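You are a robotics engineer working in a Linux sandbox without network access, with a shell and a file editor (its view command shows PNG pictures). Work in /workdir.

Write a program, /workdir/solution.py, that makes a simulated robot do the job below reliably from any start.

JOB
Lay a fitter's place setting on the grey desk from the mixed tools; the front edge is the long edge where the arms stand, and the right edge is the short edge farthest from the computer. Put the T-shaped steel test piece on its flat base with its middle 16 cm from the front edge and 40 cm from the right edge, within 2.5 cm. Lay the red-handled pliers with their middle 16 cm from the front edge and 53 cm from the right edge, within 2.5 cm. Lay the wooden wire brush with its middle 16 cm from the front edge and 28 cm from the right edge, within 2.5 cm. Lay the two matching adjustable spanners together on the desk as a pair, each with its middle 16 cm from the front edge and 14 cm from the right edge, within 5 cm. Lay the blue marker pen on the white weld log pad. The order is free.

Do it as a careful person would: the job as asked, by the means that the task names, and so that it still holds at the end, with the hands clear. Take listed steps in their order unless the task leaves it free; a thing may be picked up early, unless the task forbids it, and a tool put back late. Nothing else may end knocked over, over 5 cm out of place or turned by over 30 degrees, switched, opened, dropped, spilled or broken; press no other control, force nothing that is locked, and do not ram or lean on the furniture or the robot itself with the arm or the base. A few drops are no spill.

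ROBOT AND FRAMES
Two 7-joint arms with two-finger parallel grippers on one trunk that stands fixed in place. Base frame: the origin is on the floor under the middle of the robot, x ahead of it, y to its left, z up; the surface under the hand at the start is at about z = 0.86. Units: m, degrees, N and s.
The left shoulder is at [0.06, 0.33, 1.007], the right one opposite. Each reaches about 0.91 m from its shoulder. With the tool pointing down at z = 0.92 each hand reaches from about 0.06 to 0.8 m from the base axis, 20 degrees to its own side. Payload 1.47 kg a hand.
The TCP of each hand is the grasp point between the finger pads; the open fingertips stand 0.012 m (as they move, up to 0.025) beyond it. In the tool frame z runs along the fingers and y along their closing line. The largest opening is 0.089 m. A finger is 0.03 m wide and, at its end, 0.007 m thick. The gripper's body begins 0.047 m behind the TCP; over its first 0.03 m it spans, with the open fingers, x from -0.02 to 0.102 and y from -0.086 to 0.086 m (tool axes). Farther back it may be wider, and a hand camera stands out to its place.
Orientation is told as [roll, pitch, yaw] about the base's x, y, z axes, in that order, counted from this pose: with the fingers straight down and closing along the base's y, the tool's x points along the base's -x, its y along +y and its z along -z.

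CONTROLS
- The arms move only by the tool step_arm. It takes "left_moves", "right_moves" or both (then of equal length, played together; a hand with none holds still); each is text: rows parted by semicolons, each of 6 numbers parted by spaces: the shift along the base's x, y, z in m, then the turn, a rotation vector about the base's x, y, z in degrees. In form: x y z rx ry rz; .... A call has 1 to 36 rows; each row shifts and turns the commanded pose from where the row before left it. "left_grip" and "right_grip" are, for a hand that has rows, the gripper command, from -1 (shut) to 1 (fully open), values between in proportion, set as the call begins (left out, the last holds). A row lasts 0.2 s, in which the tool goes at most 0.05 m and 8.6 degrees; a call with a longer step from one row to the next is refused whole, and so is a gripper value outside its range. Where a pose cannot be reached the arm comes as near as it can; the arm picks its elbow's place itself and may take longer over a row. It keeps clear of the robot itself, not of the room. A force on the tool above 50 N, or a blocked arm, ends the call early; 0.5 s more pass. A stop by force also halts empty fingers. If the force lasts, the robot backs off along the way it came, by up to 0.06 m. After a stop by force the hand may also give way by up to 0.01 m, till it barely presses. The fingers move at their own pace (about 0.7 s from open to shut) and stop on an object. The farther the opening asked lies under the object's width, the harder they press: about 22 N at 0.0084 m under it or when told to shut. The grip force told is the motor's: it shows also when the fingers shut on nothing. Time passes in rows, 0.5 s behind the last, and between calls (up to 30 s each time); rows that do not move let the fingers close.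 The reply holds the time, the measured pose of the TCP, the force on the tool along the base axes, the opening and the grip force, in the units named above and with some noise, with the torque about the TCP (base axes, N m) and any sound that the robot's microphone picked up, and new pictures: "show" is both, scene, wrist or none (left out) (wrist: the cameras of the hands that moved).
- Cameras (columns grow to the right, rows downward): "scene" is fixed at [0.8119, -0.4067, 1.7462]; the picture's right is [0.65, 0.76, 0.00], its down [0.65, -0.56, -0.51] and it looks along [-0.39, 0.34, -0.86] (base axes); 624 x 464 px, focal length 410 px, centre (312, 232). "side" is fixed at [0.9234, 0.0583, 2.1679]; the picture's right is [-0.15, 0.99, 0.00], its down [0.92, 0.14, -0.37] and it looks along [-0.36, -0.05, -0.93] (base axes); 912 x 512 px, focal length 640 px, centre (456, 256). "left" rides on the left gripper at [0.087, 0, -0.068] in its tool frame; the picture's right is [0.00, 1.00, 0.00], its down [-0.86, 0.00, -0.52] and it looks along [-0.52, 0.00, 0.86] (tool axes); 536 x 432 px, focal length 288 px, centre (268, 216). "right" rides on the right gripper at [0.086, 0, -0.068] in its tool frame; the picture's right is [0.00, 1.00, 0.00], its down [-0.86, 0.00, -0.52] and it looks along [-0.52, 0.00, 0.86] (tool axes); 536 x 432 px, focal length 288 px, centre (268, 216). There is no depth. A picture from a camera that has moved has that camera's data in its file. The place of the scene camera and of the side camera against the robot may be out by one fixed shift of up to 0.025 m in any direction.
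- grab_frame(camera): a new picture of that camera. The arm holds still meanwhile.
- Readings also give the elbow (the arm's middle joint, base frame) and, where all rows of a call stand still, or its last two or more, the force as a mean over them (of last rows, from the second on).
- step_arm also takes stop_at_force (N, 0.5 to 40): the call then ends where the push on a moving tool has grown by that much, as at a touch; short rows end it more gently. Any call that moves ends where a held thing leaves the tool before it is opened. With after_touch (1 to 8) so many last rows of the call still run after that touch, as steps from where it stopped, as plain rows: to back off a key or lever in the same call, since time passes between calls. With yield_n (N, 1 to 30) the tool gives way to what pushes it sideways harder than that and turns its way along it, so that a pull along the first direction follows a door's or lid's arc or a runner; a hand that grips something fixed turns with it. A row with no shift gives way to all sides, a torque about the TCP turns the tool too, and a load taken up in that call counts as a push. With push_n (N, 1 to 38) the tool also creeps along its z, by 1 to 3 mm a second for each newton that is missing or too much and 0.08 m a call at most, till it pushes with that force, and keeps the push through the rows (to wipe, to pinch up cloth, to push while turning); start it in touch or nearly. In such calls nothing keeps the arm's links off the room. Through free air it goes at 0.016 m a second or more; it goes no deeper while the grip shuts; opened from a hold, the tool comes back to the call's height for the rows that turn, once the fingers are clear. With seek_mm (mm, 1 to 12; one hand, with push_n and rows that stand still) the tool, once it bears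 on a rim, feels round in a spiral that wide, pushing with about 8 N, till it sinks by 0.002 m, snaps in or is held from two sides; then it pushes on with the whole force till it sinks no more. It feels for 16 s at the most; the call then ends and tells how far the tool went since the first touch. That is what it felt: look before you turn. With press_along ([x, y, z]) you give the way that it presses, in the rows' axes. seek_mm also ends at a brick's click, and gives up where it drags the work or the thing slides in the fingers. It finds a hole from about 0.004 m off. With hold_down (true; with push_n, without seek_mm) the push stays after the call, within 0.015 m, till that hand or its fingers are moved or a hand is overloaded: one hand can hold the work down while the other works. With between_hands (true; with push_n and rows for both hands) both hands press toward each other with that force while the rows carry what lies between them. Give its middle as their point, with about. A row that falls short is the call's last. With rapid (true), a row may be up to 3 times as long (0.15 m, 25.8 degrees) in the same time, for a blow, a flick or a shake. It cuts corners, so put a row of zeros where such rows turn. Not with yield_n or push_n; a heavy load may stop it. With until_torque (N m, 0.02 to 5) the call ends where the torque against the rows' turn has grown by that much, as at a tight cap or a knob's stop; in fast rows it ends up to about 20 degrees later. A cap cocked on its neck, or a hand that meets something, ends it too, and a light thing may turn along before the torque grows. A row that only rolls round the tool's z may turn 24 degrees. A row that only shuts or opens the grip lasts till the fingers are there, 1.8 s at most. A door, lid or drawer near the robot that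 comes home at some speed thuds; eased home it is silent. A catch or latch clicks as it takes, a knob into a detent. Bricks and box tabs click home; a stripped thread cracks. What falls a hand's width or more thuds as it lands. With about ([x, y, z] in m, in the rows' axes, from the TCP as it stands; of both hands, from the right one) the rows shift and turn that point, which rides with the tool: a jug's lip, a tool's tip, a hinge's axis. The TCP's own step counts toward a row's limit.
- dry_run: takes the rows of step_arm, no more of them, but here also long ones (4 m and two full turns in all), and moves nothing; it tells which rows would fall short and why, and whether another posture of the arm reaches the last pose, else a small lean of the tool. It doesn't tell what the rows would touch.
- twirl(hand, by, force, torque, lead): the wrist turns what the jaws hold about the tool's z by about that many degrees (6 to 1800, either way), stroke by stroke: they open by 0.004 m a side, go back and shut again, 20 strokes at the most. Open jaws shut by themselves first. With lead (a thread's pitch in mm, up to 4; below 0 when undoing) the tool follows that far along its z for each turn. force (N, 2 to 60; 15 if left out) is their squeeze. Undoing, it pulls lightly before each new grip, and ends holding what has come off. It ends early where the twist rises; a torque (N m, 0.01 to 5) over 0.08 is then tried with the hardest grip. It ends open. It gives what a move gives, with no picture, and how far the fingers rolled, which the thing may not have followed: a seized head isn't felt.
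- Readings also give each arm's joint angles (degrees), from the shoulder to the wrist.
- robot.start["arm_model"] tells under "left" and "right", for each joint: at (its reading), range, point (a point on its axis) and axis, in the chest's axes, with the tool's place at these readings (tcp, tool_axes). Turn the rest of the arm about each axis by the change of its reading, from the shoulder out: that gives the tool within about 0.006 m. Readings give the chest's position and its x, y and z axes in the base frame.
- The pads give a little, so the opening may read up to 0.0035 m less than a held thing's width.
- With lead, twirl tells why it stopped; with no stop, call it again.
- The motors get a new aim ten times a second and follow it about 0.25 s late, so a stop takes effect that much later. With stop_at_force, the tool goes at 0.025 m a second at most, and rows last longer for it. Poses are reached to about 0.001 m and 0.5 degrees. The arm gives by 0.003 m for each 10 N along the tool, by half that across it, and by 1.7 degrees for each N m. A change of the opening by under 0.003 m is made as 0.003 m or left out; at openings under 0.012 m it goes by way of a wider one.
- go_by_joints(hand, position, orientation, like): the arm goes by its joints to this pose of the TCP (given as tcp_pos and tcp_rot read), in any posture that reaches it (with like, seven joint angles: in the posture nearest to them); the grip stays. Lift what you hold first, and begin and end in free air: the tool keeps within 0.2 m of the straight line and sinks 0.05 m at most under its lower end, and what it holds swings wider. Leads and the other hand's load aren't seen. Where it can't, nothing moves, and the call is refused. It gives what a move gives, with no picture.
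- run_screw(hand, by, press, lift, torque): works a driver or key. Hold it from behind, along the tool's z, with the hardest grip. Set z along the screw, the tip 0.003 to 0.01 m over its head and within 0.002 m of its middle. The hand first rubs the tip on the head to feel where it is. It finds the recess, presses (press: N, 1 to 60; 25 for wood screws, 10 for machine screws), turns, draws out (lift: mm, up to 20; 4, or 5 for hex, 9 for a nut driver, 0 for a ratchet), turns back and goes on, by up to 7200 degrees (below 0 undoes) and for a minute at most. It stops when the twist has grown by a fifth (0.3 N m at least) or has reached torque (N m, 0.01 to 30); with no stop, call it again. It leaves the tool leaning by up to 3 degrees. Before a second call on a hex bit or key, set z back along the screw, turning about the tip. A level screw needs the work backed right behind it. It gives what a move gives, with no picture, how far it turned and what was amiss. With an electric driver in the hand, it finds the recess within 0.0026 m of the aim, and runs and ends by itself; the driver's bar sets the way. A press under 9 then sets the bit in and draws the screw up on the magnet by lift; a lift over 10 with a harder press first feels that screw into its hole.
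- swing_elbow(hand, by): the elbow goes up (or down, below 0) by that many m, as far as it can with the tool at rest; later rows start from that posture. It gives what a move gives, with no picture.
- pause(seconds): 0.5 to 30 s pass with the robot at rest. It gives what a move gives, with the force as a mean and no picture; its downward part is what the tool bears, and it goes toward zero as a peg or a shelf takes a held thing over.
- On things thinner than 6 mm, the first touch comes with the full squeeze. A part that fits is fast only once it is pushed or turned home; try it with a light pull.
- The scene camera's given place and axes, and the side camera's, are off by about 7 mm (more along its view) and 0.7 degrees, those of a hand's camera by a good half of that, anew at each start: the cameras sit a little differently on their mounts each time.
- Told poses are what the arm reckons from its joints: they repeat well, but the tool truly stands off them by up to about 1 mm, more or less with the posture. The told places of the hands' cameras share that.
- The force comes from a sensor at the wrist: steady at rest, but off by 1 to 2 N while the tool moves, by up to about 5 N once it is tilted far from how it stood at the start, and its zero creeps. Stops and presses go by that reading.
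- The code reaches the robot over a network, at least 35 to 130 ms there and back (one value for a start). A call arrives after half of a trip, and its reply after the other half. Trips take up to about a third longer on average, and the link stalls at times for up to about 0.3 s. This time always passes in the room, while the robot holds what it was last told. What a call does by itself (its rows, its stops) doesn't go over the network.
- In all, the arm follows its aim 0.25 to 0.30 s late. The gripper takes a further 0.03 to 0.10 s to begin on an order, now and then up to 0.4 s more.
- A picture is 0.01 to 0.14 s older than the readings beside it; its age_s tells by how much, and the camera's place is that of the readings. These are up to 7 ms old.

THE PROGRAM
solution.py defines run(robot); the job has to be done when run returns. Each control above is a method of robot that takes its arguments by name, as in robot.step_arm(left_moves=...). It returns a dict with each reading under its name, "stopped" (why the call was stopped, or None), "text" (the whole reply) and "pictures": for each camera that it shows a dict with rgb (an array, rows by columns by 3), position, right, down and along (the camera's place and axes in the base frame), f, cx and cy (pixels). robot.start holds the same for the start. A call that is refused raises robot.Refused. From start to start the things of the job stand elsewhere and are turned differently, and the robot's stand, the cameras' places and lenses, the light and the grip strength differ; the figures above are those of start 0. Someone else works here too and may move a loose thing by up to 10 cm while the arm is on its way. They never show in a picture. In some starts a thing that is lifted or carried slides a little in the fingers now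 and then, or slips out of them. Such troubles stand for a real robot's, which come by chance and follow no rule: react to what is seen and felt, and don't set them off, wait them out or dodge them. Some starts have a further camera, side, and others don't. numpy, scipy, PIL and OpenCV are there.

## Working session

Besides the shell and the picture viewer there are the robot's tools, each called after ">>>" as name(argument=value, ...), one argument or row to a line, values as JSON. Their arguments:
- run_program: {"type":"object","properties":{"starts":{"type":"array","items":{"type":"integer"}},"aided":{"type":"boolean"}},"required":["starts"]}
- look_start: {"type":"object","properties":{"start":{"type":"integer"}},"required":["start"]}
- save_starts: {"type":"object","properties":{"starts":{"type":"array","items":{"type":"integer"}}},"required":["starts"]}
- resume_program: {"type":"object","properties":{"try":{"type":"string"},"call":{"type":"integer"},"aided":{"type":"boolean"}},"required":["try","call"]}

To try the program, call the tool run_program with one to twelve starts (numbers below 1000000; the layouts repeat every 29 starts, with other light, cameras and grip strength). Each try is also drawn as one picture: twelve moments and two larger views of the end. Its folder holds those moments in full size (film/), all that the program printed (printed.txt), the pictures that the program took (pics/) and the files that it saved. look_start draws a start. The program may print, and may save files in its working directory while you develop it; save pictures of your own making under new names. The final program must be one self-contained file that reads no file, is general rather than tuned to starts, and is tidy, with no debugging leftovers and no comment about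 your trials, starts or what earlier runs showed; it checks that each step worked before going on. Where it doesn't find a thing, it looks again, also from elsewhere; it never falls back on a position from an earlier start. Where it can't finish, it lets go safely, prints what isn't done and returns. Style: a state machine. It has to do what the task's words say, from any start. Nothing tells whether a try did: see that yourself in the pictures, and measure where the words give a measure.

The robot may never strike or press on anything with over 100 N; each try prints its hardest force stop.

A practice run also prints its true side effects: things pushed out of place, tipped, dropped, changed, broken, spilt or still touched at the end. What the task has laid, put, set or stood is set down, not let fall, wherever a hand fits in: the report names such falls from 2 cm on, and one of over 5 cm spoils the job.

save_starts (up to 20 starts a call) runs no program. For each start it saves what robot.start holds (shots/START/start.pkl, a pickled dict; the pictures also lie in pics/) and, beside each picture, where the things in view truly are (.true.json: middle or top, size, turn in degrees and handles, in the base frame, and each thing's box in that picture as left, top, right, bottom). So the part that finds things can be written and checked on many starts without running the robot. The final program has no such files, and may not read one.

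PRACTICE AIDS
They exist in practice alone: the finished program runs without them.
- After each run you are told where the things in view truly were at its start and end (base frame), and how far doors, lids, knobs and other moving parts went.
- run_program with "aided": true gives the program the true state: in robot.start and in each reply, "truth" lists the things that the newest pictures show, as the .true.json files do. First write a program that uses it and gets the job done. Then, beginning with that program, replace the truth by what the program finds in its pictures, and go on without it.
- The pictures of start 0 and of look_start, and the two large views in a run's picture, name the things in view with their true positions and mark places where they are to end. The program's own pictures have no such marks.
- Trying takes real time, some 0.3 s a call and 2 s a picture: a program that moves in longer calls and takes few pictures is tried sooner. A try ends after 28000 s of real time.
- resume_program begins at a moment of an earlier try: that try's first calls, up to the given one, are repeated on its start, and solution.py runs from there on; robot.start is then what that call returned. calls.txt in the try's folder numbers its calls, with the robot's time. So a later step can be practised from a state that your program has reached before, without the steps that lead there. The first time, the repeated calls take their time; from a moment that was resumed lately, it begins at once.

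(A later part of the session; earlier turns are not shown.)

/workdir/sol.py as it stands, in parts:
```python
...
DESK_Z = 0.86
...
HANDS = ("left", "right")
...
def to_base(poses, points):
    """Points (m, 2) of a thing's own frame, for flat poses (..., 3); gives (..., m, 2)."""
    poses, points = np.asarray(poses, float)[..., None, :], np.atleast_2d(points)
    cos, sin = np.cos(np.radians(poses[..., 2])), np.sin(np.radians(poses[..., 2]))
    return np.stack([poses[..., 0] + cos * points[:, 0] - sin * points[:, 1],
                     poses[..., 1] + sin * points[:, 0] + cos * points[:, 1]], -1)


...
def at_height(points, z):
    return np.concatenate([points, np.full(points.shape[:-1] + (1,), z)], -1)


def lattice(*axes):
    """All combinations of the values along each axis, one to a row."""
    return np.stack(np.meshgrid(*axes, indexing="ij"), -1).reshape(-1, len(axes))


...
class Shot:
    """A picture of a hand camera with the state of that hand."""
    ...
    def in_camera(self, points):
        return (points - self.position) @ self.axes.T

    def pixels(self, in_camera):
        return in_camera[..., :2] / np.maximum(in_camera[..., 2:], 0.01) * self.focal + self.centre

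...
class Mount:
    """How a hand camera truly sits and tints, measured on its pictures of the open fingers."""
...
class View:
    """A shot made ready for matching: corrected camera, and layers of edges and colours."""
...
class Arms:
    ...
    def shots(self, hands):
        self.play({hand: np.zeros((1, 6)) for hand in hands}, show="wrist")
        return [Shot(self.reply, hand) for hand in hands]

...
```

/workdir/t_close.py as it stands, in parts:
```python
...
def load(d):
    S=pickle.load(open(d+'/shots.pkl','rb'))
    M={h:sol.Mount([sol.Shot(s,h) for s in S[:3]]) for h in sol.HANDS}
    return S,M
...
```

>>> run_program(
  starts=[0,2,6,7,8,9,10,11,12,26],
  aided=true,
)

```text
start 0: the program ran to its end; ended at 250 s after 111 calls; force stops 0; side effects: none; picture: runs/011_start0/film.png
truly, at the start (base frame, m): steel test piece middle [0.319, 0.077, 0.882], turned 90.0 degrees; grey desk top top [0.54, -0.15, 0.86], turned 0.0 degrees; pliers middle [0.373, 0.174, 0.868], turned 0.0 degrees; wire brush middle [0.676, -0.296, 0.88], turned 0.0 degrees; adjustable spanner middle [0.61, -0.22, 0.868], turned 0.0 degrees; adjustable spanner middle [0.61, -0.01, 0.868], turned 0.0 degrees; marker pen middle [0.455, 0.316, 0.869], turned 162.0 degrees; weld log pad middle [0.59, 0.165, 0.866], turned -7.0 degrees; spanner middle [0.64, -0.115, 0.864], turned 0.0 degrees
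truly, at the end (base frame, m): steel test piece middle [0.361, -0.05, 0.882], turned 0.0 degrees; grey desk top top [0.54, -0.15, 0.86], turned 0.0 degrees; pliers middle [0.362, 0.072, 0.868], turned 0.0 degrees; wire brush middle [0.359, -0.17, 0.88], turned 0.0 degrees; adjustable spanner middle [0.362, -0.344, 0.868], turned -1.0 degrees; adjustable spanner middle [0.362, -0.28, 0.868], turned 0.0 degrees; marker pen middle [0.592, 0.165, 0.881], turned 172.0 degrees; weld log pad middle [0.59, 0.165, 0.866], turned -7.0 degrees; spanner middle [0.64, -0.115, 0.864], turned 0.0 degrees
truly, parts that move: desk drawer slides from 0 (shut) to 85 (open) mm: 0 at the start, 0 to 0 on the way, 0 at the end

start 2: the program ran to its end; ended at 226 s after 90 calls; force stops 0; side effects: none; picture: runs/011_start2/film.png
truly, at the start (base frame, m): steel test piece middle [0.51, -0.009, 0.882], turned 90.0 degrees; grey desk top top [0.54, -0.1, 0.86], turned 0.0 degrees; pliers middle [0.523, 0.092, 0.868], turned 0.0 degrees; wire brush middle [0.581, -0.271, 0.88], turned 0.0 degrees; adjustable spanner middle [0.77, -0.239, 0.868], turned 90.0 degrees; adjustable spanner middle [0.736, -0.014, 0.868], turned 8.0 degrees; marker pen middle [0.388, 0.342, 0.869], turned -102.0 degrees; weld log pad middle [0.581, 0.342, 0.866], turned -99.0 degrees; spanner middle [0.68, -0.09, 0.864], turned 0.0 degrees
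truly, at the end (base frame, m): steel test piece middle [0.36, -0.002, 0.882], turned -180.0 degrees; grey desk top top [0.54, -0.1, 0.86], turned 0.0 degrees; pliers middle [0.36, 0.122, 0.868], turned 0.0 degrees; wire brush middle [0.358, -0.121, 0.88], turned 0.0 degrees; adjustable spanner middle [0.361, -0.231, 0.868], turned 1.0 degrees; adjustable spanner middle [0.361, -0.294, 0.868], turned 0.0 degrees; marker pen middle [0.579, 0.342, 0.881], turned -99.0 degrees; weld log pad middle [0.581, 0.342, 0.866], turned -99.0 degrees; spanner middle [0.68, -0.09, 0.864], turned 0.0 degrees
truly, parts that move: desk drawer slides from 0 (shut) to 85 (open) mm: 0 at the start, 0 to 0 on the way, 0 at the end

start 6: the program ran to its end; ended at 238 s after 102 calls; force stops 0; side effects: none; picture: runs/011_start6/film.png
truly, at the start (base frame, m): steel test piece middle [0.427, -0.028, 0.882], turned 90.0 degrees; grey desk top top [0.54, -0.15, 0.86], turned 0.0 degrees; pliers middle [0.296, 0.068, 0.868], turned 0.0 degrees; wire brush middle [0.575, -0.415, 0.88], turned 0.0 degrees; adjustable spanner middle [0.741, -0.32, 0.868], turned 162.0 degrees; adjustable spanner middle [0.776, -0.016, 0.868], turned -146.0 degrees; marker pen middle [0.333, 0.253, 0.869], turned 80.0 degrees; weld log pad middle [0.607, 0.271, 0.866], turned 166.0 degrees; spanner middle [0.68, -0.159, 0.864], turned 0.0 degrees
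truly, at the end (base frame, m): steel test piece middle [0.362, -0.048, 0.882], turned 0.0 degrees; grey desk top top [0.54, -0.15, 0.86], turned 0.0 degrees; pliers middle [0.363, 0.073, 0.868], turned 0.0 degrees; wire brush middle [0.357, -0.168, 0.88], turned 0.0 degrees; adjustable spanner middle [0.361, -0.34, 0.868], turned 180.0 degrees; adjustable spanner middle [0.36, -0.276, 0.868], turned 180.0 degrees; marker pen middle [0.609, 0.275, 0.881], turned 165.0 degrees; weld log pad middle [0.607, 0.272, 0.866], turned 165.0 degrees; spanner middle [0.68, -0.159, 0.864], turned 0.0 degrees
truly, parts that move: desk drawer slides from 0 (shut) to 85 (open) mm: 0 at the start, 0 to 0 on the way, 0 at the end

start 7: the program ran to its end; ended at 232 s after 99 calls; force stops 0; side effects: none; picture: runs/011_start7/film.png
truly, at the start (base frame, m): steel test piece middle [0.651, 0.075, 0.882], turned 90.0 degrees; grey desk top top [0.59, -0.15, 0.86], turned 0.0 degrees; pliers middle [0.373, 0.26, 0.868], turned 0.0 degrees; wire brush middle [0.773, -0.392, 0.88], turned 0.0 degrees; adjustable spanner middle [0.725, -0.294, 0.868], turned 12.0 degrees; adjustable spanner middle [0.799, -0.051, 0.868], turned 179.0 degrees; marker pen middle [0.505, 0.296, 0.869], turned 104.0 degrees; weld log pad middle [0.764, 0.278, 0.866], turned 90.0 degrees
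truly, at the end (base frame, m): steel test piece middle [0.41, -0.051, 0.882], turned 0.0 degrees; grey desk top top [0.59, -0.15, 0.86], turned 0.0 degrees; pliers middle [0.409, 0.071, 0.868], turned -1.0 degrees; wire brush middle [0.407, -0.17, 0.88], turned -1.0 degrees; adjustable spanner middle [0.41, -0.344, 0.868], turned 0.0 degrees; adjustable spanner middle [0.41, -0.28, 0.868], turned 0.0 degrees; marker pen middle [0.763, 0.28, 0.881], turned 105.0 degrees; weld log pad middle [0.764, 0.278, 0.866], turned 90.0 degrees; spanner middle [0.708, -0.115, 0.864], turned 0.0 degrees
truly, parts that move: desk drawer slides from 0 (shut) to 85 (open) mm: 0 at the start, 0 to 0 on the way, 0 at the end

start 8: the program ran to its end; ended at 235 s after 102 calls; force stops 0; side effects: none; picture: runs/011_start8/film.png
truly, at the start (base frame, m): steel test piece middle [0.46, 0.042, 0.882], turned 90.0 degrees; grey desk top top [0.59, -0.2, 0.86], turned 0.0 degrees; pliers middle [0.541, 0.141, 0.868], turned 0.0 degrees; wire brush middle [0.645, -0.378, 0.88], turned 0.0 degrees; adjustable spanner middle [0.717, -0.276, 0.868], turned -22.0 degrees; adjustable spanner middle [0.805, -0.038, 0.868], turned 173.0 degrees; marker pen middle [0.496, 0.275, 0.869], turned 162.0 degrees; weld log pad middle [0.776, 0.218, 0.866], turned -30.0 degrees
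truly, at the end (base frame, m): steel test piece middle [0.408, -0.097, 0.882], turned 0.0 degrees; grey desk top top [0.59, -0.2, 0.86], turned 0.0 degrees; pliers middle [0.413, 0.024, 0.868], turned 0.0 degrees; wire brush middle [0.417, -0.216, 0.88], turned 0.0 degrees; adjustable spanner middle [0.409, -0.326, 0.868], turned 0.0 degrees; adjustable spanner middle [0.411, -0.39, 0.868], turned -1.0 degrees; marker pen middle [0.78, 0.228, 0.881], turned 150.0 degrees; weld log pad middle [0.78, 0.224, 0.866], turned -30.0 degrees
truly, parts that move: desk drawer slides from 0 (shut) to 85 (open) mm: 0 at the start, 0 to 0 on the way, 0 at the end

start 9: the program ran to its end; ended at 297 s after 123 calls; force stops 0; side effects: none; picture: runs/011_start9/film.png
truly, at the start (base frame, m): steel test piece middle [0.45, 0.017, 0.882], turned 90.0 degrees; grey desk top top [0.54, -0.2, 0.86], turned 0.0 degrees; pliers middle [0.508, 0.301, 0.868], turned 0.0 degrees; wire brush middle [0.558, -0.341, 0.88], turned 0.0 degrees; adjustable spanner middle [0.824, -0.308, 0.868], turned 101.0 degrees; adjustable spanner middle [0.761, -0.068, 0.868], turned -11.0 degrees; marker pen middle [0.297, 0.274, 0.869], turned -163.0 degrees; weld log pad middle [0.754, 0.234, 0.866], turned -105.0 degrees; spanner middle [0.759, -0.165, 0.864], turned 0.0 degrees
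truly, at the end (base frame, m): steel test piece middle [0.362, -0.1, 0.882], turned 5.0 degrees; grey desk top top [0.54, -0.2, 0.86], turned 0.0 degrees; pliers middle [0.421, 0.281, 0.868], turned -48.0 degrees; wire brush middle [0.357, -0.221, 0.88], turned 0.0 degrees; adjustable spanner middle [0.36, -0.33, 0.868], turned -1.0 degrees; adjustable spanner middle [0.361, -0.394, 0.868], turned 0.0 degrees; marker pen middle [0.755, 0.233, 0.881], turned -89.0 degrees; weld log pad middle [0.754, 0.234, 0.866], turned -105.0 degrees
truly, parts that move: desk drawer slides from 0 (shut) to 85 (open) mm: 0 at the start, 0 to 0 on the way, 0 at the end
Not done: the pliers was not found.

start 10: the program ran to its end; ended at 229 s after 98 calls; force stops 0; side effects: none; picture: runs/011_start10/film.png
truly, at the start (base frame, m): steel test piece middle [0.345, 0.095, 0.882], turned 90.0 degrees; grey desk top top [0.54, -0.1, 0.86], turned 0.0 degrees; pliers middle [0.325, 0.194, 0.868], turned 0.0 degrees; wire brush middle [0.554, -0.258, 0.88], turned 0.0 degrees; adjustable spanner middle [0.635, -0.143, 0.868], turned 0.0 degrees; adjustable spanner middle [0.644, 0.042, 0.868], turned -164.0 degrees; marker pen middle [0.253, 0.359, 0.869], turned 36.0 degrees; weld log pad middle [0.78, 0.368, 0.866], turned 180.0 degrees; spanner middle [0.644, -0.065, 0.864], turned 0.0 degrees
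truly, at the end (base frame, m): steel test piece middle [0.36, -0.001, 0.882], turned -180.0 degrees; grey desk top top [0.54, -0.1, 0.86], turned 0.0 degrees; pliers middle [0.361, 0.122, 0.868], turned 0.0 degrees; wire brush middle [0.36, -0.121, 0.88], turned 0.0 degrees; adjustable spanner middle [0.364, -0.294, 0.868], turned 1.0 degrees; adjustable spanner middle [0.362, -0.229, 0.868], turned 0.0 degrees; marker pen middle [0.774, 0.368, 0.881], turned 136.0 degrees; weld log pad middle [0.777, 0.365, 0.866], turned -179.0 degrees; spanner middle [0.644, -0.065, 0.864], turned 0.0 degrees
truly, parts that move: desk drawer slides from 0 (shut) to 85 (open) mm: 0 at the start, 0 to 0 on the way, 0 at the end

start 11: the program ran to its end; ended at 244 s after 108 calls; force stops 0; side effects: none; picture: runs/011_start11/film.png
truly, at the start (base frame, m): steel test piece middle [0.67, 0.036, 0.882], turned 90.0 degrees; grey desk top top [0.59, -0.2, 0.86], turned 0.0 degrees; pliers middle [0.49, 0.003, 0.868], turned 0.0 degrees; wire brush middle [0.563, -0.438, 0.88], turned 0.0 degrees; adjustable spanner middle [0.793, -0.27, 0.868], turned 179.0 degrees; adjustable spanner middle [0.7, -0.087, 0.868], turned 0.0 degrees; marker pen middle [0.437, 0.27, 0.869], turned -143.0 degrees; weld log pad middle [0.684, 0.236, 0.866], turned 139.0 degrees
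truly, at the end (base frame, m): steel test piece middle [0.411, -0.101, 0.882], turned 0.0 degrees; grey desk top top [0.59, -0.2, 0.86], turned 0.0 degrees; pliers middle [0.41, 0.021, 0.868], turned 0.0 degrees; wire brush middle [0.407, -0.22, 0.88], turned 0.0 degrees; adjustable spanner middle [0.408, -0.394, 0.868], turned 1.0 degrees; adjustable spanner middle [0.411, -0.33, 0.868], turned 0.0 degrees; marker pen middle [0.691, 0.243, 0.881], turned 138.0 degrees; weld log pad middle [0.688, 0.239, 0.866], turned 139.0 degrees; spanner middle [0.73, -0.192, 0.864], turned 0.0 degrees
truly, parts that move: desk drawer slides from 0 (shut) to 85 (open) mm: 0 at the start, 0 to 0 on the way, 0 at the end

start 12: the program ran to its end; ended at 214 s after 90 calls; force stops 0; side effects: none; picture: runs/011_start12/film.png
truly, at the start (base frame, m): steel test piece middle [0.598, 0.057, 0.882], turned 90.0 degrees; grey desk top top [0.59, -0.15, 0.86], turned 0.0 degrees; pliers middle [0.336, 0.153, 0.868], turned 0.0 degrees; wire brush middle [0.699, -0.385, 0.88], turned 0.0 degrees; adjustable spanner middle [0.739, -0.265, 0.868], turned -18.0 degrees; adjustable spanner middle [0.723, -0.02, 0.868], turned 78.0 degrees; marker pen middle [0.357, 0.301, 0.869], turned -69.0 degrees; weld log pad middle [0.733, 0.263, 0.866], turned 78.0 degrees
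truly, at the end (base frame, m): steel test piece middle [0.405, -0.049, 0.882], turned 0.0 degrees; grey desk top top [0.59, -0.15, 0.86], turned 0.0 degrees; pliers middle [0.411, 0.073, 0.868], turned 0.0 degrees; wire brush middle [0.414, -0.17, 0.88], turned 0.0 degrees; adjustable spanner middle [0.411, -0.343, 0.868], turned 0.0 degrees; adjustable spanner middle [0.409, -0.278, 0.868], turned -1.0 degrees; marker pen middle [0.732, 0.266, 0.881], turned -102.0 degrees; weld log pad middle [0.733, 0.263, 0.866], turned 78.0 degrees; spanner middle [0.73, -0.159, 0.864], turned 0.0 degrees
truly, parts that move: desk drawer slides from 0 (shut) to 85 (open) mm: 0 at the start, 0 to 0 on the way, 0 at the end

start 26: the program ran to its end; ended at 253 s after 110 calls; force stops 0; side effects: none; picture: runs/011_start26/film.png
truly, at the start (base frame, m): steel test piece middle [0.568, -0.033, 0.882], turned 90.0 degrees; grey desk top top [0.64, -0.1, 0.86], turned 0.0 degrees; pliers middle [0.48, 0.2, 0.868], turned 0.0 degrees; wire brush middle [0.616, -0.25, 0.88], turned 0.0 degrees; adjustable spanner middle [0.714, -0.17, 0.868], turned 0.0 degrees; adjustable spanner middle [0.798, 0.062, 0.868], turned 151.0 degrees; marker pen middle [0.396, 0.299, 0.869], turned -122.0 degrees; weld log pad middle [0.627, 0.346, 0.866], turned -179.0 degrees; spanner middle [0.744, -0.065, 0.864], turned 0.0 degrees
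truly, at the end (base frame, m): steel test piece middle [0.459, 0.0, 0.882], turned 180.0 degrees; grey desk top top [0.64, -0.1, 0.86], turned 0.0 degrees; pliers middle [0.459, 0.123, 0.868], turned 0.0 degrees; wire brush middle [0.457, -0.119, 0.88], turned 0.0 degrees; adjustable spanner middle [0.461, -0.292, 0.868], turned -1.0 degrees; adjustable spanner middle [0.459, -0.228, 0.868], turned 0.0 degrees; marker pen middle [0.627, 0.346, 0.881], turned -178.0 degrees; weld log pad middle [0.627, 0.346, 0.866], turned -178.0 degrees
truly, parts that move: desk drawer slides from 0 (shut) to 85 (open) mm: 0 at the start, 0 to 0 on the way, 0 at the end
```

```bash
cd /workdir; python3 brief.py 011; grep -v "^   #" runs/011_start9/log.txt | sed 's/  */ /g' | cut -c1-200 | tail -90
```

```text
== runs/011_start0
  s  #11 t36 r n22 g-0.10 [0.612, -0.215, 0.8892] [-0.4, 0.1, 176.1] F [0.1, -0.5, 0.7] w 0.0402 0.1 E 0.208 stopped in row 22 (right hand): the force on the tool changed by as much as was asked; the commanded pose now lies on the row
  ! GRASP -> LET_GO cpu0.0 adjustable spanner [ 0.608 -0.215 355.938] s0.68 err [-66. -39. -5.] z0.868 tilt0 | adjustable spanner right grip [ 0.003 0. 0.026 0. 0. 180. ] 
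  c  adjustable spanner [ 0.673 -0.175 0.562] s0.70 err [-1. 1. -0.] z0.868 tilt0 offgoal [312. 168.] 1
  s  #36 t83 r n19 g9.00 [0.6119, -0.0117, 0.9204] [-0.3, 0.0, 179.7] F [-0.1, -0.2, -0.1] w 0.0 16.0 E 0.2332 stopped in row 5 (right hand): the held thing left the tool; the commanded pose is now the measured one
  ! CARRY -> LET_GO cpu0.0  | adjustable spanner right grip [ 0.003 0. 0.026 0. 0. 180. ] 
  c  adjustable spanner [ 0.612 -0.015 -361.613] s0.63 err [ 2. -2. -1.] z0.868 tilt0 offgoal [251. 264.] -2
  e  adjustable spanner [ 0.361 -0.271 352.938] s0.59 fl0.0 err [-1. 9. -7.] z0.868 tilt0
   adjR adjR adjR adjR marL steR pliL wirR | elbow room 0.192
== runs/011_start2
   marL pliL wirR adjL adjR steL | elbow room 0.142
== runs/011_start6
  c  adjustable spanner [ 0.286 -0.275 180. ] s0.79 err [-0. 0. 0.] z0.868 tilt0 offgoal [-74. 2.] 0
   adjR pliR marL adjR adjL steR wirR | elbow room 0.123
== runs/011_start7
  s  #76 t178 r n35 g9.00 [0.672, -0.2739, 0.9175] [-0.2, 27.9, -60.4] F [0.1, -0.2, -0.5] w 0.0 22.5 E 0.3059 stopped in row 35 (right hand): the held thing left the tool; the commanded pose is now the measured one
  ! CARRY -> LET_GO cpu0.0  | adjustable spanner right grip [ 0.005 0. 0.03 0. 28. 0. ] fr
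  c  adjustable spanner [ 0.673 -0.265 289.812] s0.77 err [-1. -3. 1.] z0.868 tilt0 offgoal [5. 6.] -10
   adjR pliL marL steL wirR adjR adjR | elbow room 0.119
== runs/011_start8
   adjR marL steR pliL wirR adjR adjR | elbow room 0.154
== runs/011_start9
  s  #15 t43 r n6 g9.00 [0.3941, -0.2211, 0.9041] [0.0, -0.3, 179.7] F [0.0, -0.1, 0.8] w 0.0296 27.9 E 0.0381 stopped in row 6 (right hand): the force on the tool changed by as much as was asked; the commanded pose now lies on the ro
  ! CARRY -> LET_GO cpu0.0  | steel test piece right grip [ 0. 0.005 0.041 0. 0. 180. ] fr
  c  steel test piece [ 0.36 -0.102 -354.663] s0.74 err [-2. -2. 0.] z0.882 tilt0 offgoal [ 1. -1.] 6
  ! REACH -> LET_GO cpu0.2 pliers [0.506 0.309 0.562] s0.84 err [79. 23. 49.] z0.868 tilt1 | pliers left grip [ 0.008 0. 0.024 0. 0. 180. ] from [0.509 0
  ! CHECK -> SURVEY cpu0.2 pliers [0.506 0.309 0.562] s0.84 err [79. 23. 49.] z0.868 tilt1 offgoal [147. 280.] 1 | pliers left grip [ 0.008 0. 0.024 0. 0. 180. ] from [0.509 0
  e CHECK -> SURVEY cpu0.2 pliers [0.506 0.309 0.562] s0.84 err [79. 23. 49.] z0.868 tilt1 offgoal [147. 280.] 1
  c  adjustable spanner [ 0.758 -0.323 115.938] s0.74 err [-3. 3. -0.] z0.868 tilt0 offgoal [25. 3.] 15
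   Not done: the pliers was not found.
   wirR adjR marL steR pliL adjRt adjR | elbow room 0.090
== runs/011_start10
  ! GRASP -> LET_GO cpu0.0 steel test piece [ 0.347 0.098 90.375] s0.78 err [33. 46. -2.] z0.882 tilt0 | steel test piece right grip [ 0. 0.005 0.041 0. 0. 180. ] fr
  c  steel test piece [ 0.317 0.056 91.875] s0.85 err [ 3. 4. -0.] z0.882 tilt0 offgoal [-45. 57.] 92
  c  marker pen [ 0.77 0.368 134.062] s0.71 err [-4. 0. -2.] z0.881 tilt18 offgoal [-11. 0.] -1
   wirR adjR adjR steR steL pliL marL | elbow room 0.087
== runs/011_start11
  e  adjustable spanner [ 0.783 -0.264 179.625] s0.69 fl0.0 err [-10. 6. 1.] z0.868 tilt0
  ! REACH -> LET_GO cpu0.4 adjustable spanner [ 0.791 -0.27 179.812] s0.81 err [-2. 0. 1.] z0.868 tilt0 | adjustable spanner right grip [-0. 0. 0.029 0. 14. 0. ] from
  c  adjustable spanner [ 0.791 -0.269 179.625] s0.84 err [-2. 1. 1.] z0.868 tilt0 offgoal [242. 111.] 120
   pliR adjR marL steL wirR adjR adjR adjR | elbow room 0.159
== runs/011_start12
   adjR pliL adjR marL steR wirR | elbow room 0.043
== runs/011_start26
  ! REACH -> LET_GO cpu0.5 adjustable spanner [ 0.796 0.063 151.312] s0.85 err [-2. 1. 0.] z0.868 tilt0 | adjustable spanner left grip [ 0.005 0. 0.03 0. 28. 0. ] fro
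  c  adjustable spanner [ 0.796 0.063 151.387] s0.86 err [-2. 1. 0.] z0.868 tilt0 offgoal [198. -18.] 61
   pliL marL wirR adjR steL adjL adjL adjR | elbow room 0.062
REACH -> GRASP cpu0.3 wire brush [ 0.56 -0.341 0.188] s0.90 err [ 2. -0. 0.] z0.88 tilt0
GRASP -> CARRY cpu0.0 wire brush [ 0.56 -0.341 0.188] s0.90 err [ 2. -0. 0.] z0.88 tilt0
CARRY -> SET_DOWN cpu0.0 
SET_DOWN -> LET_GO cpu0.0 
LET_GO -> CHECK cpu0.0 
 near CHECK wire brush s0.90 d[ 1. -1.] 0
CHECK -> CHOOSE cpu0.3 wire brush [ 0.36 -0.222 -360.113] s0.90 err [ 3. -1. -0.] z0.88 tilt0 offgoal [ 1. -1.] 0
CHOOSE -> APPROACH cpu1.2 PLAN adjustable spanner right grip [ 0.006 -0. 0.029 0. 14. 180. ] from [ 0.76 -0.071 349.625] to [ 0.358 -0.393 -0.188] cost 0.86 lift 34 turn 10
 near APPROACH adjustable spanner s0.77 d[-1. 4.] -1
 nb plain spanner s0.71 d[1. 2.] 1 share 0.90
 nb hex key s1.12 d[-4. 1.] 0 share 1.00
APPROACH -> REACH cpu0.5 adjustable spanner [ 0.759 -0.067 348.875] s0.77 err [-2. 1. -0.] z0.868 tilt0
 near REACH adjustable spanner s0.70 d[-0. -1.] 2
REACH -> GRASP cpu0.4 adjustable spanner [ 0.759 -0.067 348.875] s0.77 err [-2. 1. -0.] z0.868 tilt0
GRASP -> CARRY cpu0.0 adjustable spanner [ 0.759 -0.067 348.875] s0.77 err [-2. 1. -0.] z0.868 tilt0
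CARRY -> SET_DOWN cpu0.0 
SET_DOWN -> LET_GO cpu0.0 
LET_GO -> CHECK cpu0.0 
 near CHECK adjustable spanner s0.71 d[ 1. -3.] 1
CHECK -> CHOOSE cpu0.5 adjustable spanner [ 0.36 -0.396 0.75 ] s0.71 err [-1. -2. 1.] z0.868 tilt0 offgoal [ 2. -3.] 1
CHOOSE -> APPROACH cpu0.4 PLAN marker pen left grip [ 0.002 -0.001 0.029 4. -7. 0. ] from [ 0.296 0.271 196.5 ] to [ 0.755 0.233 270.188] cost 0.54 lift 30 turn 74
 near APPROACH marker pen s0.92 d[-1. 1.] -0
APPROACH -> REACH cpu0.3 marker pen [ 0.295 0.272 196.312] s0.92 err [-2. -2. -1.] z0.869 tilt0
 near REACH marker pen s0.86 d[-0. 0.] 0
REACH -> GRASP cpu0.3 marker pen [ 0.295 0.272 196.312] s0.92 err [-2. -2. -1.] z0.869 tilt0
GRASP -> CARRY cpu0.0 marker pen [ 0.295 0.272 196.312] s0.92 err [-2. -2. -1.] z0.869 tilt0
CARRY -> SET_DOWN cpu0.0 
SET_DOWN -> LET_GO cpu0.0 
LET_GO -> CHECK cpu0.0 
 near CHECK marker pen s0.78 d[ 1. -1.] 0
CHECK -> CHOOSE cpu0.5 marker pen [ 0.757 0.231 270.562] s0.78 err [ 2. -2. -0.] z0.881 tilt0 offgoal [ 1. -2.] 0
CHOOSE -> APPROACH cpu0.1 PLAN steel test piece right grip [ 0. 0.005 0.041 0. 0. 180. ] from [ 0.453 0.017 90.188] to [ 0.359 -0.101 -0.188] cost 0.16 lift 28 turn -90
 near APPROACH steel test piece s0.89 d[-1. -1.] 0
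APPROACH -> REACH cpu0.4 steel test piece [ 0.452 0.016 90.188] s0.89 err [ 2. -1. 0.] z0.882 tilt0
 near REACH steel test piece s0.73 d[-1. 3.] -0
REACH -> GRASP cpu0.4 steel test piece [ 0.452 0.016 90.188] s0.89 err [ 2. -1. 0.] z0.882 tilt0
GRASP -> CARRY cpu0.0 steel test piece [ 0.452 0.016 90.188] s0.89 err [ 2. -1. 0.] z0.882 tilt0
CARRY -> LET_GO cpu0.0 
LET_GO -> CHECK cpu0.0 
 near CHECK steel test piece s0.74 d[ 1. -1.] 5
CHECK -> CHOOSE cpu0.4 steel test piece [ 0.36 -0.102 -354.663] s0.74 err [-2. -2. 0.] z0.882 tilt0 offgoal [ 1. -1.] 6
CHOOSE -> APPROACH cpu0.1 PLAN pliers left grip [ 0.008 0. 0.024 0. 0. 180. ] from [0.509 0.309 0.562] to [ 0.359 0.029 -0.188] cost 0.16 lift 28 turn -1
 near APPROACH pliers s0.84 d[-3. 1.] 0
APPROACH -> REACH cpu0.2 pliers [0.506 0.309 0.562] s0.84 err [-2. 0. 1.] z0.868 tilt1
 near REACH pliers s0.46 d[-54. -28.] -77
REACH -> LET_GO cpu0.2 pliers [0.506 0.309 0.562] s0.84 err [79. 23. 49.] z0.868 tilt1
LET_GO -> CHECK cpu0.0 
 near CHECK pliers None
CHECK -> SURVEY cpu0.2 pliers [0.506 0.309 0.562] s0.84 err [79. 23. 49.] z0.868 tilt1 offgoal [147. 280.] 1
SURVEY -> CHOOSE cpu19.0 desk [ 0.198 -0.5 -0.188]
 weld log pad [ 0.755 0.233 75. ] s1.14 fl0.0 err [ 1. -1. 0.] z0.866 tilt0
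 wire brush [ 0.355 -0.222 0.188] s0.84 fl0.0 err [-2. -1. 0.] z0.88 tilt0
 marker pen [ 0.757 0.233 270. ] s0.82 fl0.012 err [ 2. -0. -1.] z0.881 tilt0
 adjustable spanner [ 0.822 -0.309 101.125] s0.77 fl0.0 err [-2. -1. 0.] z0.868 tilt0
 adjustable spanner [ 0.358 -0.395 -0.562] s0.76 fl0.0 err [-3. -1. -1.] z0.868 tilt0
 steel test piece [ 0.36 -0.102 4.812] s0.79 fl0.0 err [-2. -2. -0.] z0.882 tilt0
 plain spanner [ 0.755 -0.166 0.562] s0.57 fl0.0 err [-4. -1. 1.] z0.864 tilt1
 hex key [0.781 0.059 0. ] s1.01 fl0.0 
CHOOSE -> APPROACH cpu0.3 PLAN adjustable spanner right TUG grip [ 0.025 -0.046 0.025 0. 42. 90. ] from [ 0.822 -0.309 101.125] to [ 0.733 -0.326 101.125] cost 1.85 lift -0 turn -0
 near APPROACH adjustable spanner s0.79 d[ 2. -2.] 0
APPROACH -> REACH cpu0.5 adjustable spanner [ 0.824 -0.311 101.5 ] s0.79 err [-0. -3. 0.] z0.868 tilt0
REACH -> TUG cpu0.0 adjustable spanner [ 0.824 -0.311 101.5 ] s0.79 err [-0. -3. 0.] z0.868 tilt0
TUG -> LET_GO cpu0.0 
LET_GO -> CHECK cpu0.0 
 near CHECK adjustable spanner s0.74 d[25. 3.] 15
CHECK -> CHOOSE cpu0.5 adjustable spanner [ 0.758 -0.323 115.938] s0.74 err [-3. 3. -0.] z0.868 tilt0 offgoal [25. 3.] 15
CHOOSE -> APPROACH cpu0.0 PLAN adjustable spanner right grip [ -0. 0. 0.029 0. -14. 180. ] from [ 0.758 -0.323 115.938] to [ 0.358 -0.329 -0.188] cost 0.50 lift 28 turn -116
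 near APPROACH adjustable spanner s0.77 d[ 5. -2.] 1
APPROACH -> REACH cpu0.5 adjustable spanner [ 0.763 -0.325 116.875] s0.77 err [2. 1. 1.] z0.868 tilt0
 near REACH adjustable spanner s0.69 d[-1. -1.] 0
REACH -> GRASP cpu0.5 adjustable spanner [ 0.763 -0.325 116.875] s0.77 err [2. 1. 1.] z0.868 tilt0
GRASP -> CARRY cpu0.0 adjustable spanner [ 0.763 -0.325 116.875] s0.77 err [2. 1. 1.] z0.868 tilt0
CARRY -> SET_DOWN cpu0.0 
SET_DOWN -> LET_GO cpu0.0 
LET_GO -> CHECK cpu0.0 
 near CHECK adjustable spanner s0.53 d[ 1. -3.] -0
CHECK -> CHOOSE cpu0.4 adjustable spanner [ 0.359 -0.332 -0.562] s0.53 err [-1. -2. 0.] z0.868 tilt0 offgoal [ 1. -3.] -0
CHOOSE -> SURVEY cpu0.0 
SURVEY -> CHOOSE cpu15.2 desk [ 0.198 -0.5 -0.188]
 weld log pad [ 0.755 0.233 75. ] s1.13 fl0.0 err [ 1. -1. 0.] z0.866 tilt0
 wire brush [ 0.355 -0.222 0.188] s0.84 fl0.0 err [-2. -1. 0.] z0.88 tilt0
 marker pen [ 0.757 0.233 270.375] s0.81 fl0.012 err [ 2. -0. -1.] z0.881 tilt0
 adjustable spanner [ 0.358 -0.395 -0.562] s0.74 fl0.0 err [-3. -1. -1.] z0.868 tilt0
 adjustable spanner [ 0.358 -0.333 0.188] s0.69 fl0.0 err [-2. -3. 1.] z0.868 tilt0
 steel test piece [ 0.36 -0.102 4.812] s0.79 fl0.0 err [-2. -2. -0.] z0.882 tilt0
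 plain spanner [ 0.756 -0.166 0.75 ] s0.60 fl0.0 err [-3. -1. 1.] z0.864 tilt1
 hex key [0.781 0.059 0. ] s1.01 fl0.0 
CHOOSE -> FINISH cpu0.0 
Not done: the pliers was not found.
FINISH -> END cpu0.0 
```

View /workdir/runs/011_start9/film.png

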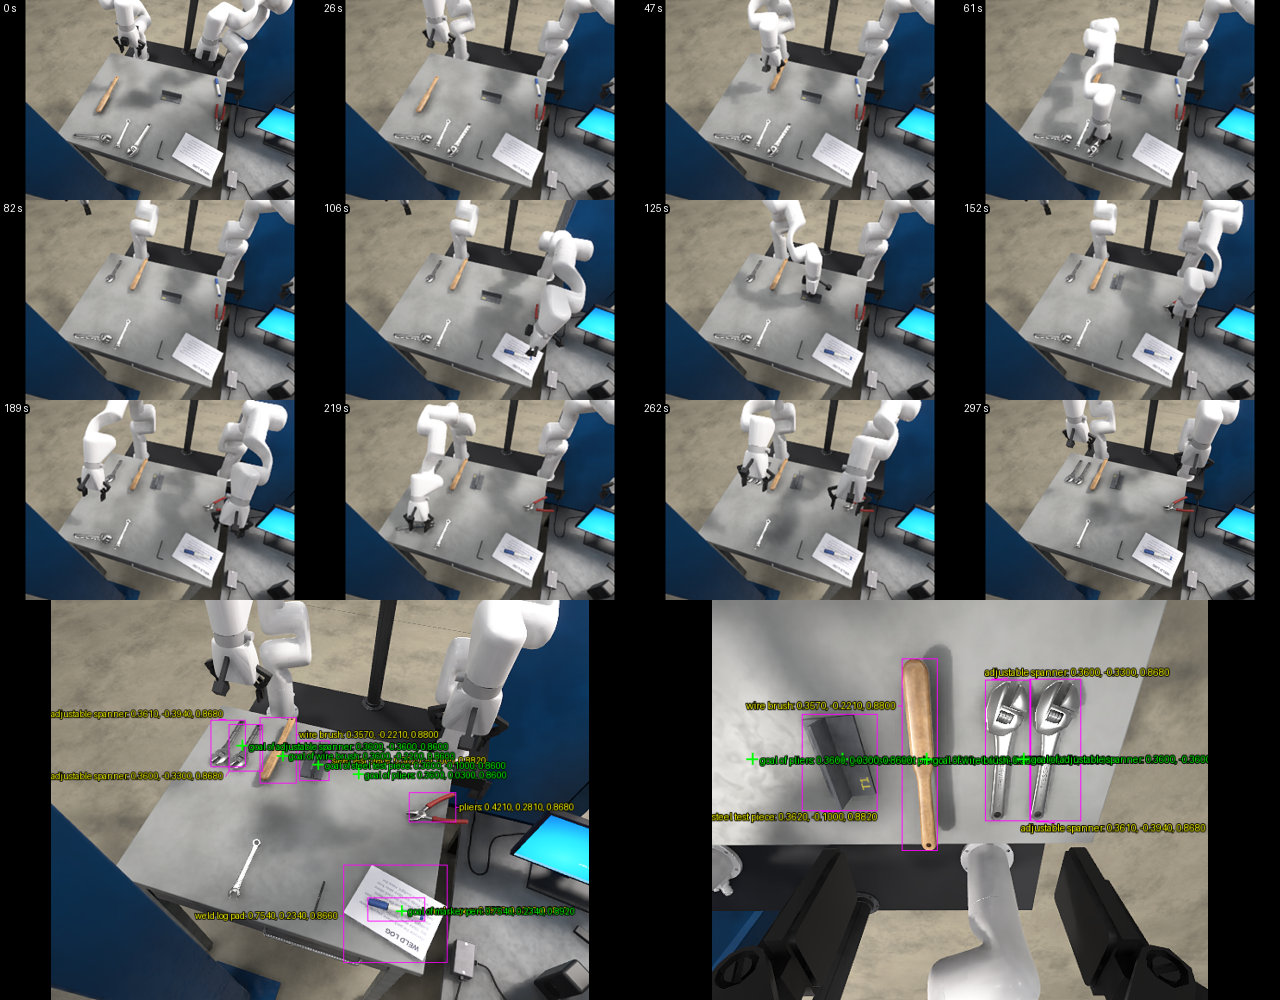

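```bash
cd /workdir; grep -n -B3 -A12 "near APPROACH pliers" runs/011_start9/log.txt | sed 's/  */ /g' | cut -c1-220; cat pic.py; grep -B8 -A3 "CARRY -> LET_GO" runs/011_start9/log.txt | sed 's/  */ /g' | cut -c1-220
```

```text
104- #58 t143 r n19 g9.00 [0.1795, -0.6, 1.1594] [0.2, -0.1, 129.6] F [0.2, -0.1, 0.0] M [0.02, 0.03, -0.01] w 0.0887 0.0 J7 23.4 E -0.1341 
105- #59 t145 l n11 g1.00 [0.5421, 0.3085, 0.9848] [-0.3, 0.0, -179.4] F [-0.1, 0.3, 0.0] M [-0.05, -0.02, -0.01] w 0.0884 0.2 J7 3.6 E 0.1222 
106- #60 t146 l n1 g9.00 [0.5419, 0.309, 0.9849] [-0.3, 0.1, -179.4] F [0.1, 0.3, -0.1] M [-0.05, 0.02, 0.0] w 0.0884 0.1 J7 3.5 E 0.1222 
107: near APPROACH pliers s0.84 d[-3. 1.] 0
108-APPROACH -> REACH cpu0.2 pliers [0.506 0.309 0.562] s0.84 err [-2. 0. 1.] z0.868 tilt1
109- #62 t152 l n22 g0.51 [0.5144, 0.3088, 0.8852] [0.2, 0.1, -179.4] F [0.0, 0.0, -0.2] M [-0.01, 0.02, 0.0] w 0.0664 0.1 J7 3.3 E 0.1281 
110- #63 t152 l n1 g9.00 [0.5145, 0.3088, 0.8855] [0.2, 0.1, -179.4] F [0.1, 0.0, -0.1] M [0.0, 0.03, -0.01] w 0.0664 0.0 J7 3.3 E 0.1281 
111- near REACH pliers s0.46 d[-54. -28.] -77
112-REACH -> LET_GO cpu0.2 pliers [0.506 0.309 0.562] s0.84 err [79. 23. 49.] z0.868 tilt1
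113- #64 t153 l n1 g0.51 [0.5145, 0.3088, 0.8854] [0.2, 0.1, -179.4] F [0.1, 0.1, 0.0] M [-0.02, 0.04, 0.0] w 0.0664 0.1 J7 3.3 E 0.1281 
114- #65 t155 l n6 g9.00 [0.5394, 0.3102, 0.9852] [0.2, 0.1, -179.4] F [0.1, 0.4, -0.2] M [-0.06, 0.04, -0.01] w 0.0664 0.2 J7 2.9 E 0.118 
115- #66 t156 l n1 g1.00 [0.5395, 0.31, 0.9852] [0.2, 0.2, -179.4] F [0.0, 0.2, -0.2] M [-0.05, 0.01, -0.01] w 0.0884 0.0 J7 2.9 E 0.118 
116-LET_GO -> CHECK cpu0.0 
117- #67 t157 l n1 g9.00 [0.5395, 0.31, 0.9852] [0.2, 0.2, -179.4] F [0.0, 0.3, -0.2] M [-0.06, 0.01, -0.01] w 0.0884 0.1 J7 2.9 E 0.118 
118- near CHECK pliers None
119-CHECK -> SURVEY cpu0.2 pliers [0.506 0.309 0.562] s0.84 err [79. 23. 49.] z0.868 tilt1 offgoal [147. 280.] 1
import sys,pickle,numpy as np,cv2
# pic.py scale ncols run:n run:n ...
sc=float(sys.argv[1]); nc=int(sys.argv[2]); ims=[]
for a in sys.argv[3:]:
    r,n=a.split(':'); S=pickle.load(open(f'runs/{r}/shots.pkl','rb'))
    s=min(S,key=lambda s:abs(s['n']-int(n)))
    for h,p in s['pictures'].items():
        im=cv2.resize(p['rgb'],None,fx=sc,fy=sc,interpolation=cv2.INTER_AREA if sc<1 else cv2.INTER_CUBIC).copy()
        cv2.putText(im,f"{r[4:]} #{s['n']} {s['state']} {h}",(3,12),0,0.45,(255,255,0),1); ims.append(im)
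while len(ims)%nc: ims.append(0*ims[0])
cv2.imwrite('v/a.png',np.vstack([np.hstack(ims[i:i+nc]) for i in range(0,len(ims),nc)])[:,:,::-1])
APPROACH -> REACH cpu0.4 steel test piece [ 0.452 0.016 90.188] s0.89 err [ 2. -1. 0.] z0.882 tilt0
 #50 t125 r n22 g-0.46 [0.4461, 0.0151, 0.9003] [0.1, 0.1, -89.6] F [0.0, 0.0, 0.0] M [0.0, 0.0, 0.0] w 0.0235 0.1 J7 -48.5 E 0.1468 
 #51 t126 r n1 g9.00 [0.4463, 0.0154, 0.9008] [0.2, 0.1, -89.6] F [0.0, 0.1, 0.1] M [-0.02, 0.0, 0.0] w 0.0235 0.1 J7 -48.5 E 0.1468 
 near REACH steel test piece s0.73 d[-1. 3.] -0
REACH -> GRASP cpu0.4 steel test piece [ 0.452 0.016 90.188] s0.89 err [ 2. -1. 0.] z0.882 tilt0
 #52 t127 r n1 g-1.00 [0.4459, 0.0152, 0.9007] [0.1, 0.1, -89.6] F [-1.6, -0.8, 0.6] M [-0.06, 0.04, -0.02] w 0.0049 26.2 J7 -48.5 E 0.1468 
GRASP -> CARRY cpu0.0 steel test piece [ 0.452 0.016 90.188] s0.89 err [ 2. -1. 0.] z0.882 tilt0
 #53 t133 r n24 g9.00 [0.3598, -0.0958, 0.929] [-0.1, 0.1, 179.9] F [0.1, -0.1, -0.1] M [0.01, 0.0, 0.0] w 0.0 22.3 J7 37.7 E 0.041 
CARRY -> LET_GO cpu0.0 
 #54 t134 r n1 g-0.46 [0.3595, -0.0959, 0.929] [-0.1, 0.0, 179.9] F [0.0, 0.1, 0.1] M [-0.01, 0.01, 0.0] w 0.0241 0.0 J7 37.7 E 0.041 
 #55 t135 r n5 g9.00 [0.3839, -0.0967, 1.0286] [-0.1, 0.0, 179.9] F [-0.1, -0.2, 0.0] M [0.03, -0.01, 0.0] w 0.0241 0.0 J7 35.6 E 0.0369 
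 #56 t137 r n1 g1.00 [0.384, -0.0969, 1.029] [-0.1, 0.0, 179.9] F [-0.1, -0.2, -0.2] M [0.03, -0.01, 0.0] w 0.0887 0.0 J7 35.6 E 0.0369 
```

```bash
cd /workdir; python3 pic.py 1 3 011_start9:60 011_start9:63 011_start9:67; cp v/a.png v/b.png; python3 pic.py 1 3 011_start0:9 011_start0:12 011_start0:17 011_start10:46 011_start10:49 011_start10:54; grep "near REACH" runs/011_start*/log.txt | awk '{print $1,$4,$5,$6,$7,$8,$9,$10,$11}' | sed 's/runs.011_//;s/.log.txt//' | grep -v "d\[ \?-\?[0-5]\. \+-\?[0-5]\.\] -\?[0-3] *$"; grep -B9 "GRASP -> LET_GO" runs/011_start10/log.txt | cut -c1-100
```

```text
start0: adjustable spanner None     
start10: steel test piece None    
start11: adjustable spanner s0.62 d[72. -6.] -3  
start12: wire brush s0.85 d[ 8. -0.] -0 
start2: marker pen s0.93 d[-2. -7.] -0  
start26: adjustable spanner s0.58 d[ 64. -36.] 2 
start26: adjustable spanner s0.74 d[ 6. -2.] -0 
start6: adjustable spanner None     
start8: adjustable spanner s0.68 d[-7. 2.] -0  
start8: wire brush s0.96 d[ 9. -0.] 0 
start9: pliers s0.46 d[-54. -28.] -77   
   #46 t110 r n1 g9.00 [0.341, 0.1227, 1.0015] [0.1, 0.2, -90.4] F [0.2, -0.4, -0.1] M [0.06, 0.02, 
   near APPROACH steel test piece s0.78 d[1. 2.] 1
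   nb pliers s0.87 d[3. 2.] 1 share 1.00
APPROACH -> REACH cpu0.4 steel test piece [ 0.347  0.098 90.375] s0.78 err [2. 3. 0.] z0.882 tilt0
   #48 t115 r n22 g-0.46 [0.3414, 0.0977, 0.9002] [-0.3, -0.2, -89.8] F [0.1, -0.1, 0.2] M [0.01, 0.
   #49 t116 r n1 g9.00 [0.3412, 0.0977, 0.9004] [-0.3, -0.1, -89.8] F [0.1, -0.2, 0.3] M [0.03, 0.01
   near REACH steel test piece None
REACH -> GRASP cpu0.4 steel test piece [ 0.347  0.098 90.375] s0.78 err [33. 46. -2.] z0.882 tilt0
   #50 t118 r n1 g-1.00 [0.3412, 0.0977, 0.9004] [-0.3, -0.1, -89.8] F [0.1, -0.2, 0.2] M [0.03, 0.0
GRASP -> LET_GO cpu0.0 steel test piece [ 0.347  0.098 90.375] s0.78 err [33. 46. -2.] z0.882 tilt0
```

View /workdir/v/b.png

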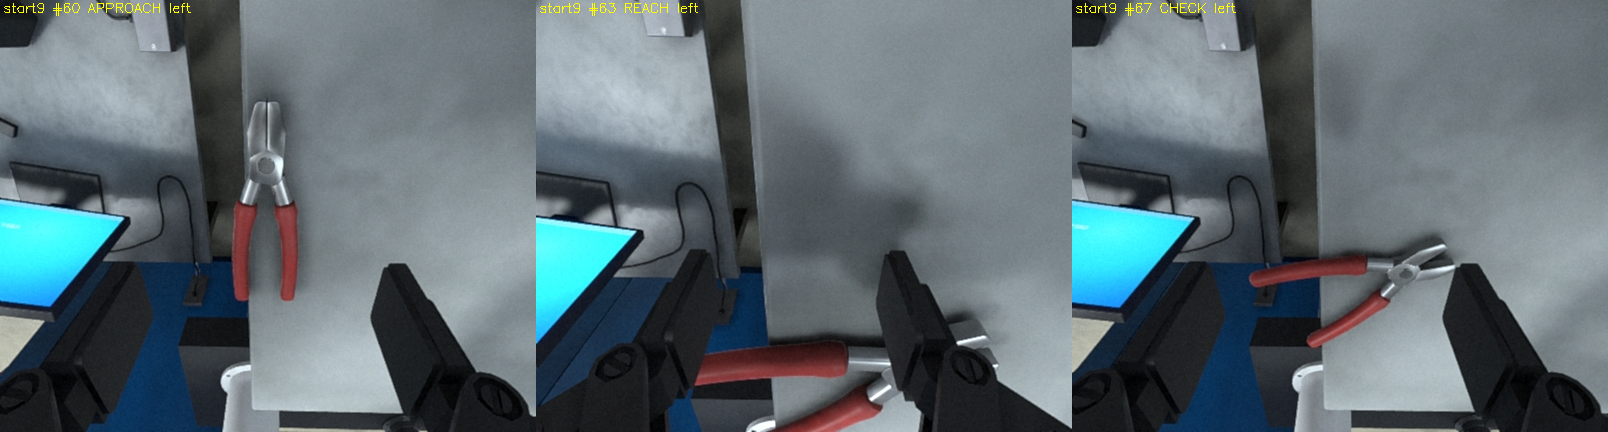

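```bash
cd /workdir; python3 - <<'EOF'
import pickle, numpy as np, cv2
from sol import *
S=pickle.load(open('runs/011_start9/shots.pkl','rb'))
m={h:Mount([Shot(s,h) for s in S[:3]]) for h in HANDS}
def top(n,pose):
    s=min(S,key=lambda s:abs(s['n']-n)); sh=Shot(s,'left'); rgb=sh.rgb.copy(); f,c=sh.focal,sh.centre.copy()
    View(sh,m['left']); sh.focal,sh.centre=f,c
    g=lattice(np.arange(70,-70,-.25)/1000,np.arange(-110,110,.25)/1000)[:,::-1]
    px=sh.pixels(sh.in_camera(at_height(to_base(pose,g),DESK_Z+.012))).reshape(560,880,2)
    im=cv2.remap(rgb,px.astype(np.float32),None,cv2.INTER_CUBIC).clip(0,255).astype(np.uint8)
    for x in range(-100,101,20):
        for y in range(-60,61,20): cv2.circle(im,(440+4*x,280-4*y),1,(0,255,0) if x and y else (255,255,0),-1)
    return im
cv2.imwrite('v/a.png',np.hstack([top(60,np.array([.506,.309,.5])),top(67,np.array([.432,.292,-62]))])[:,:,::-1])
EOF
```

```text
(no output)
```

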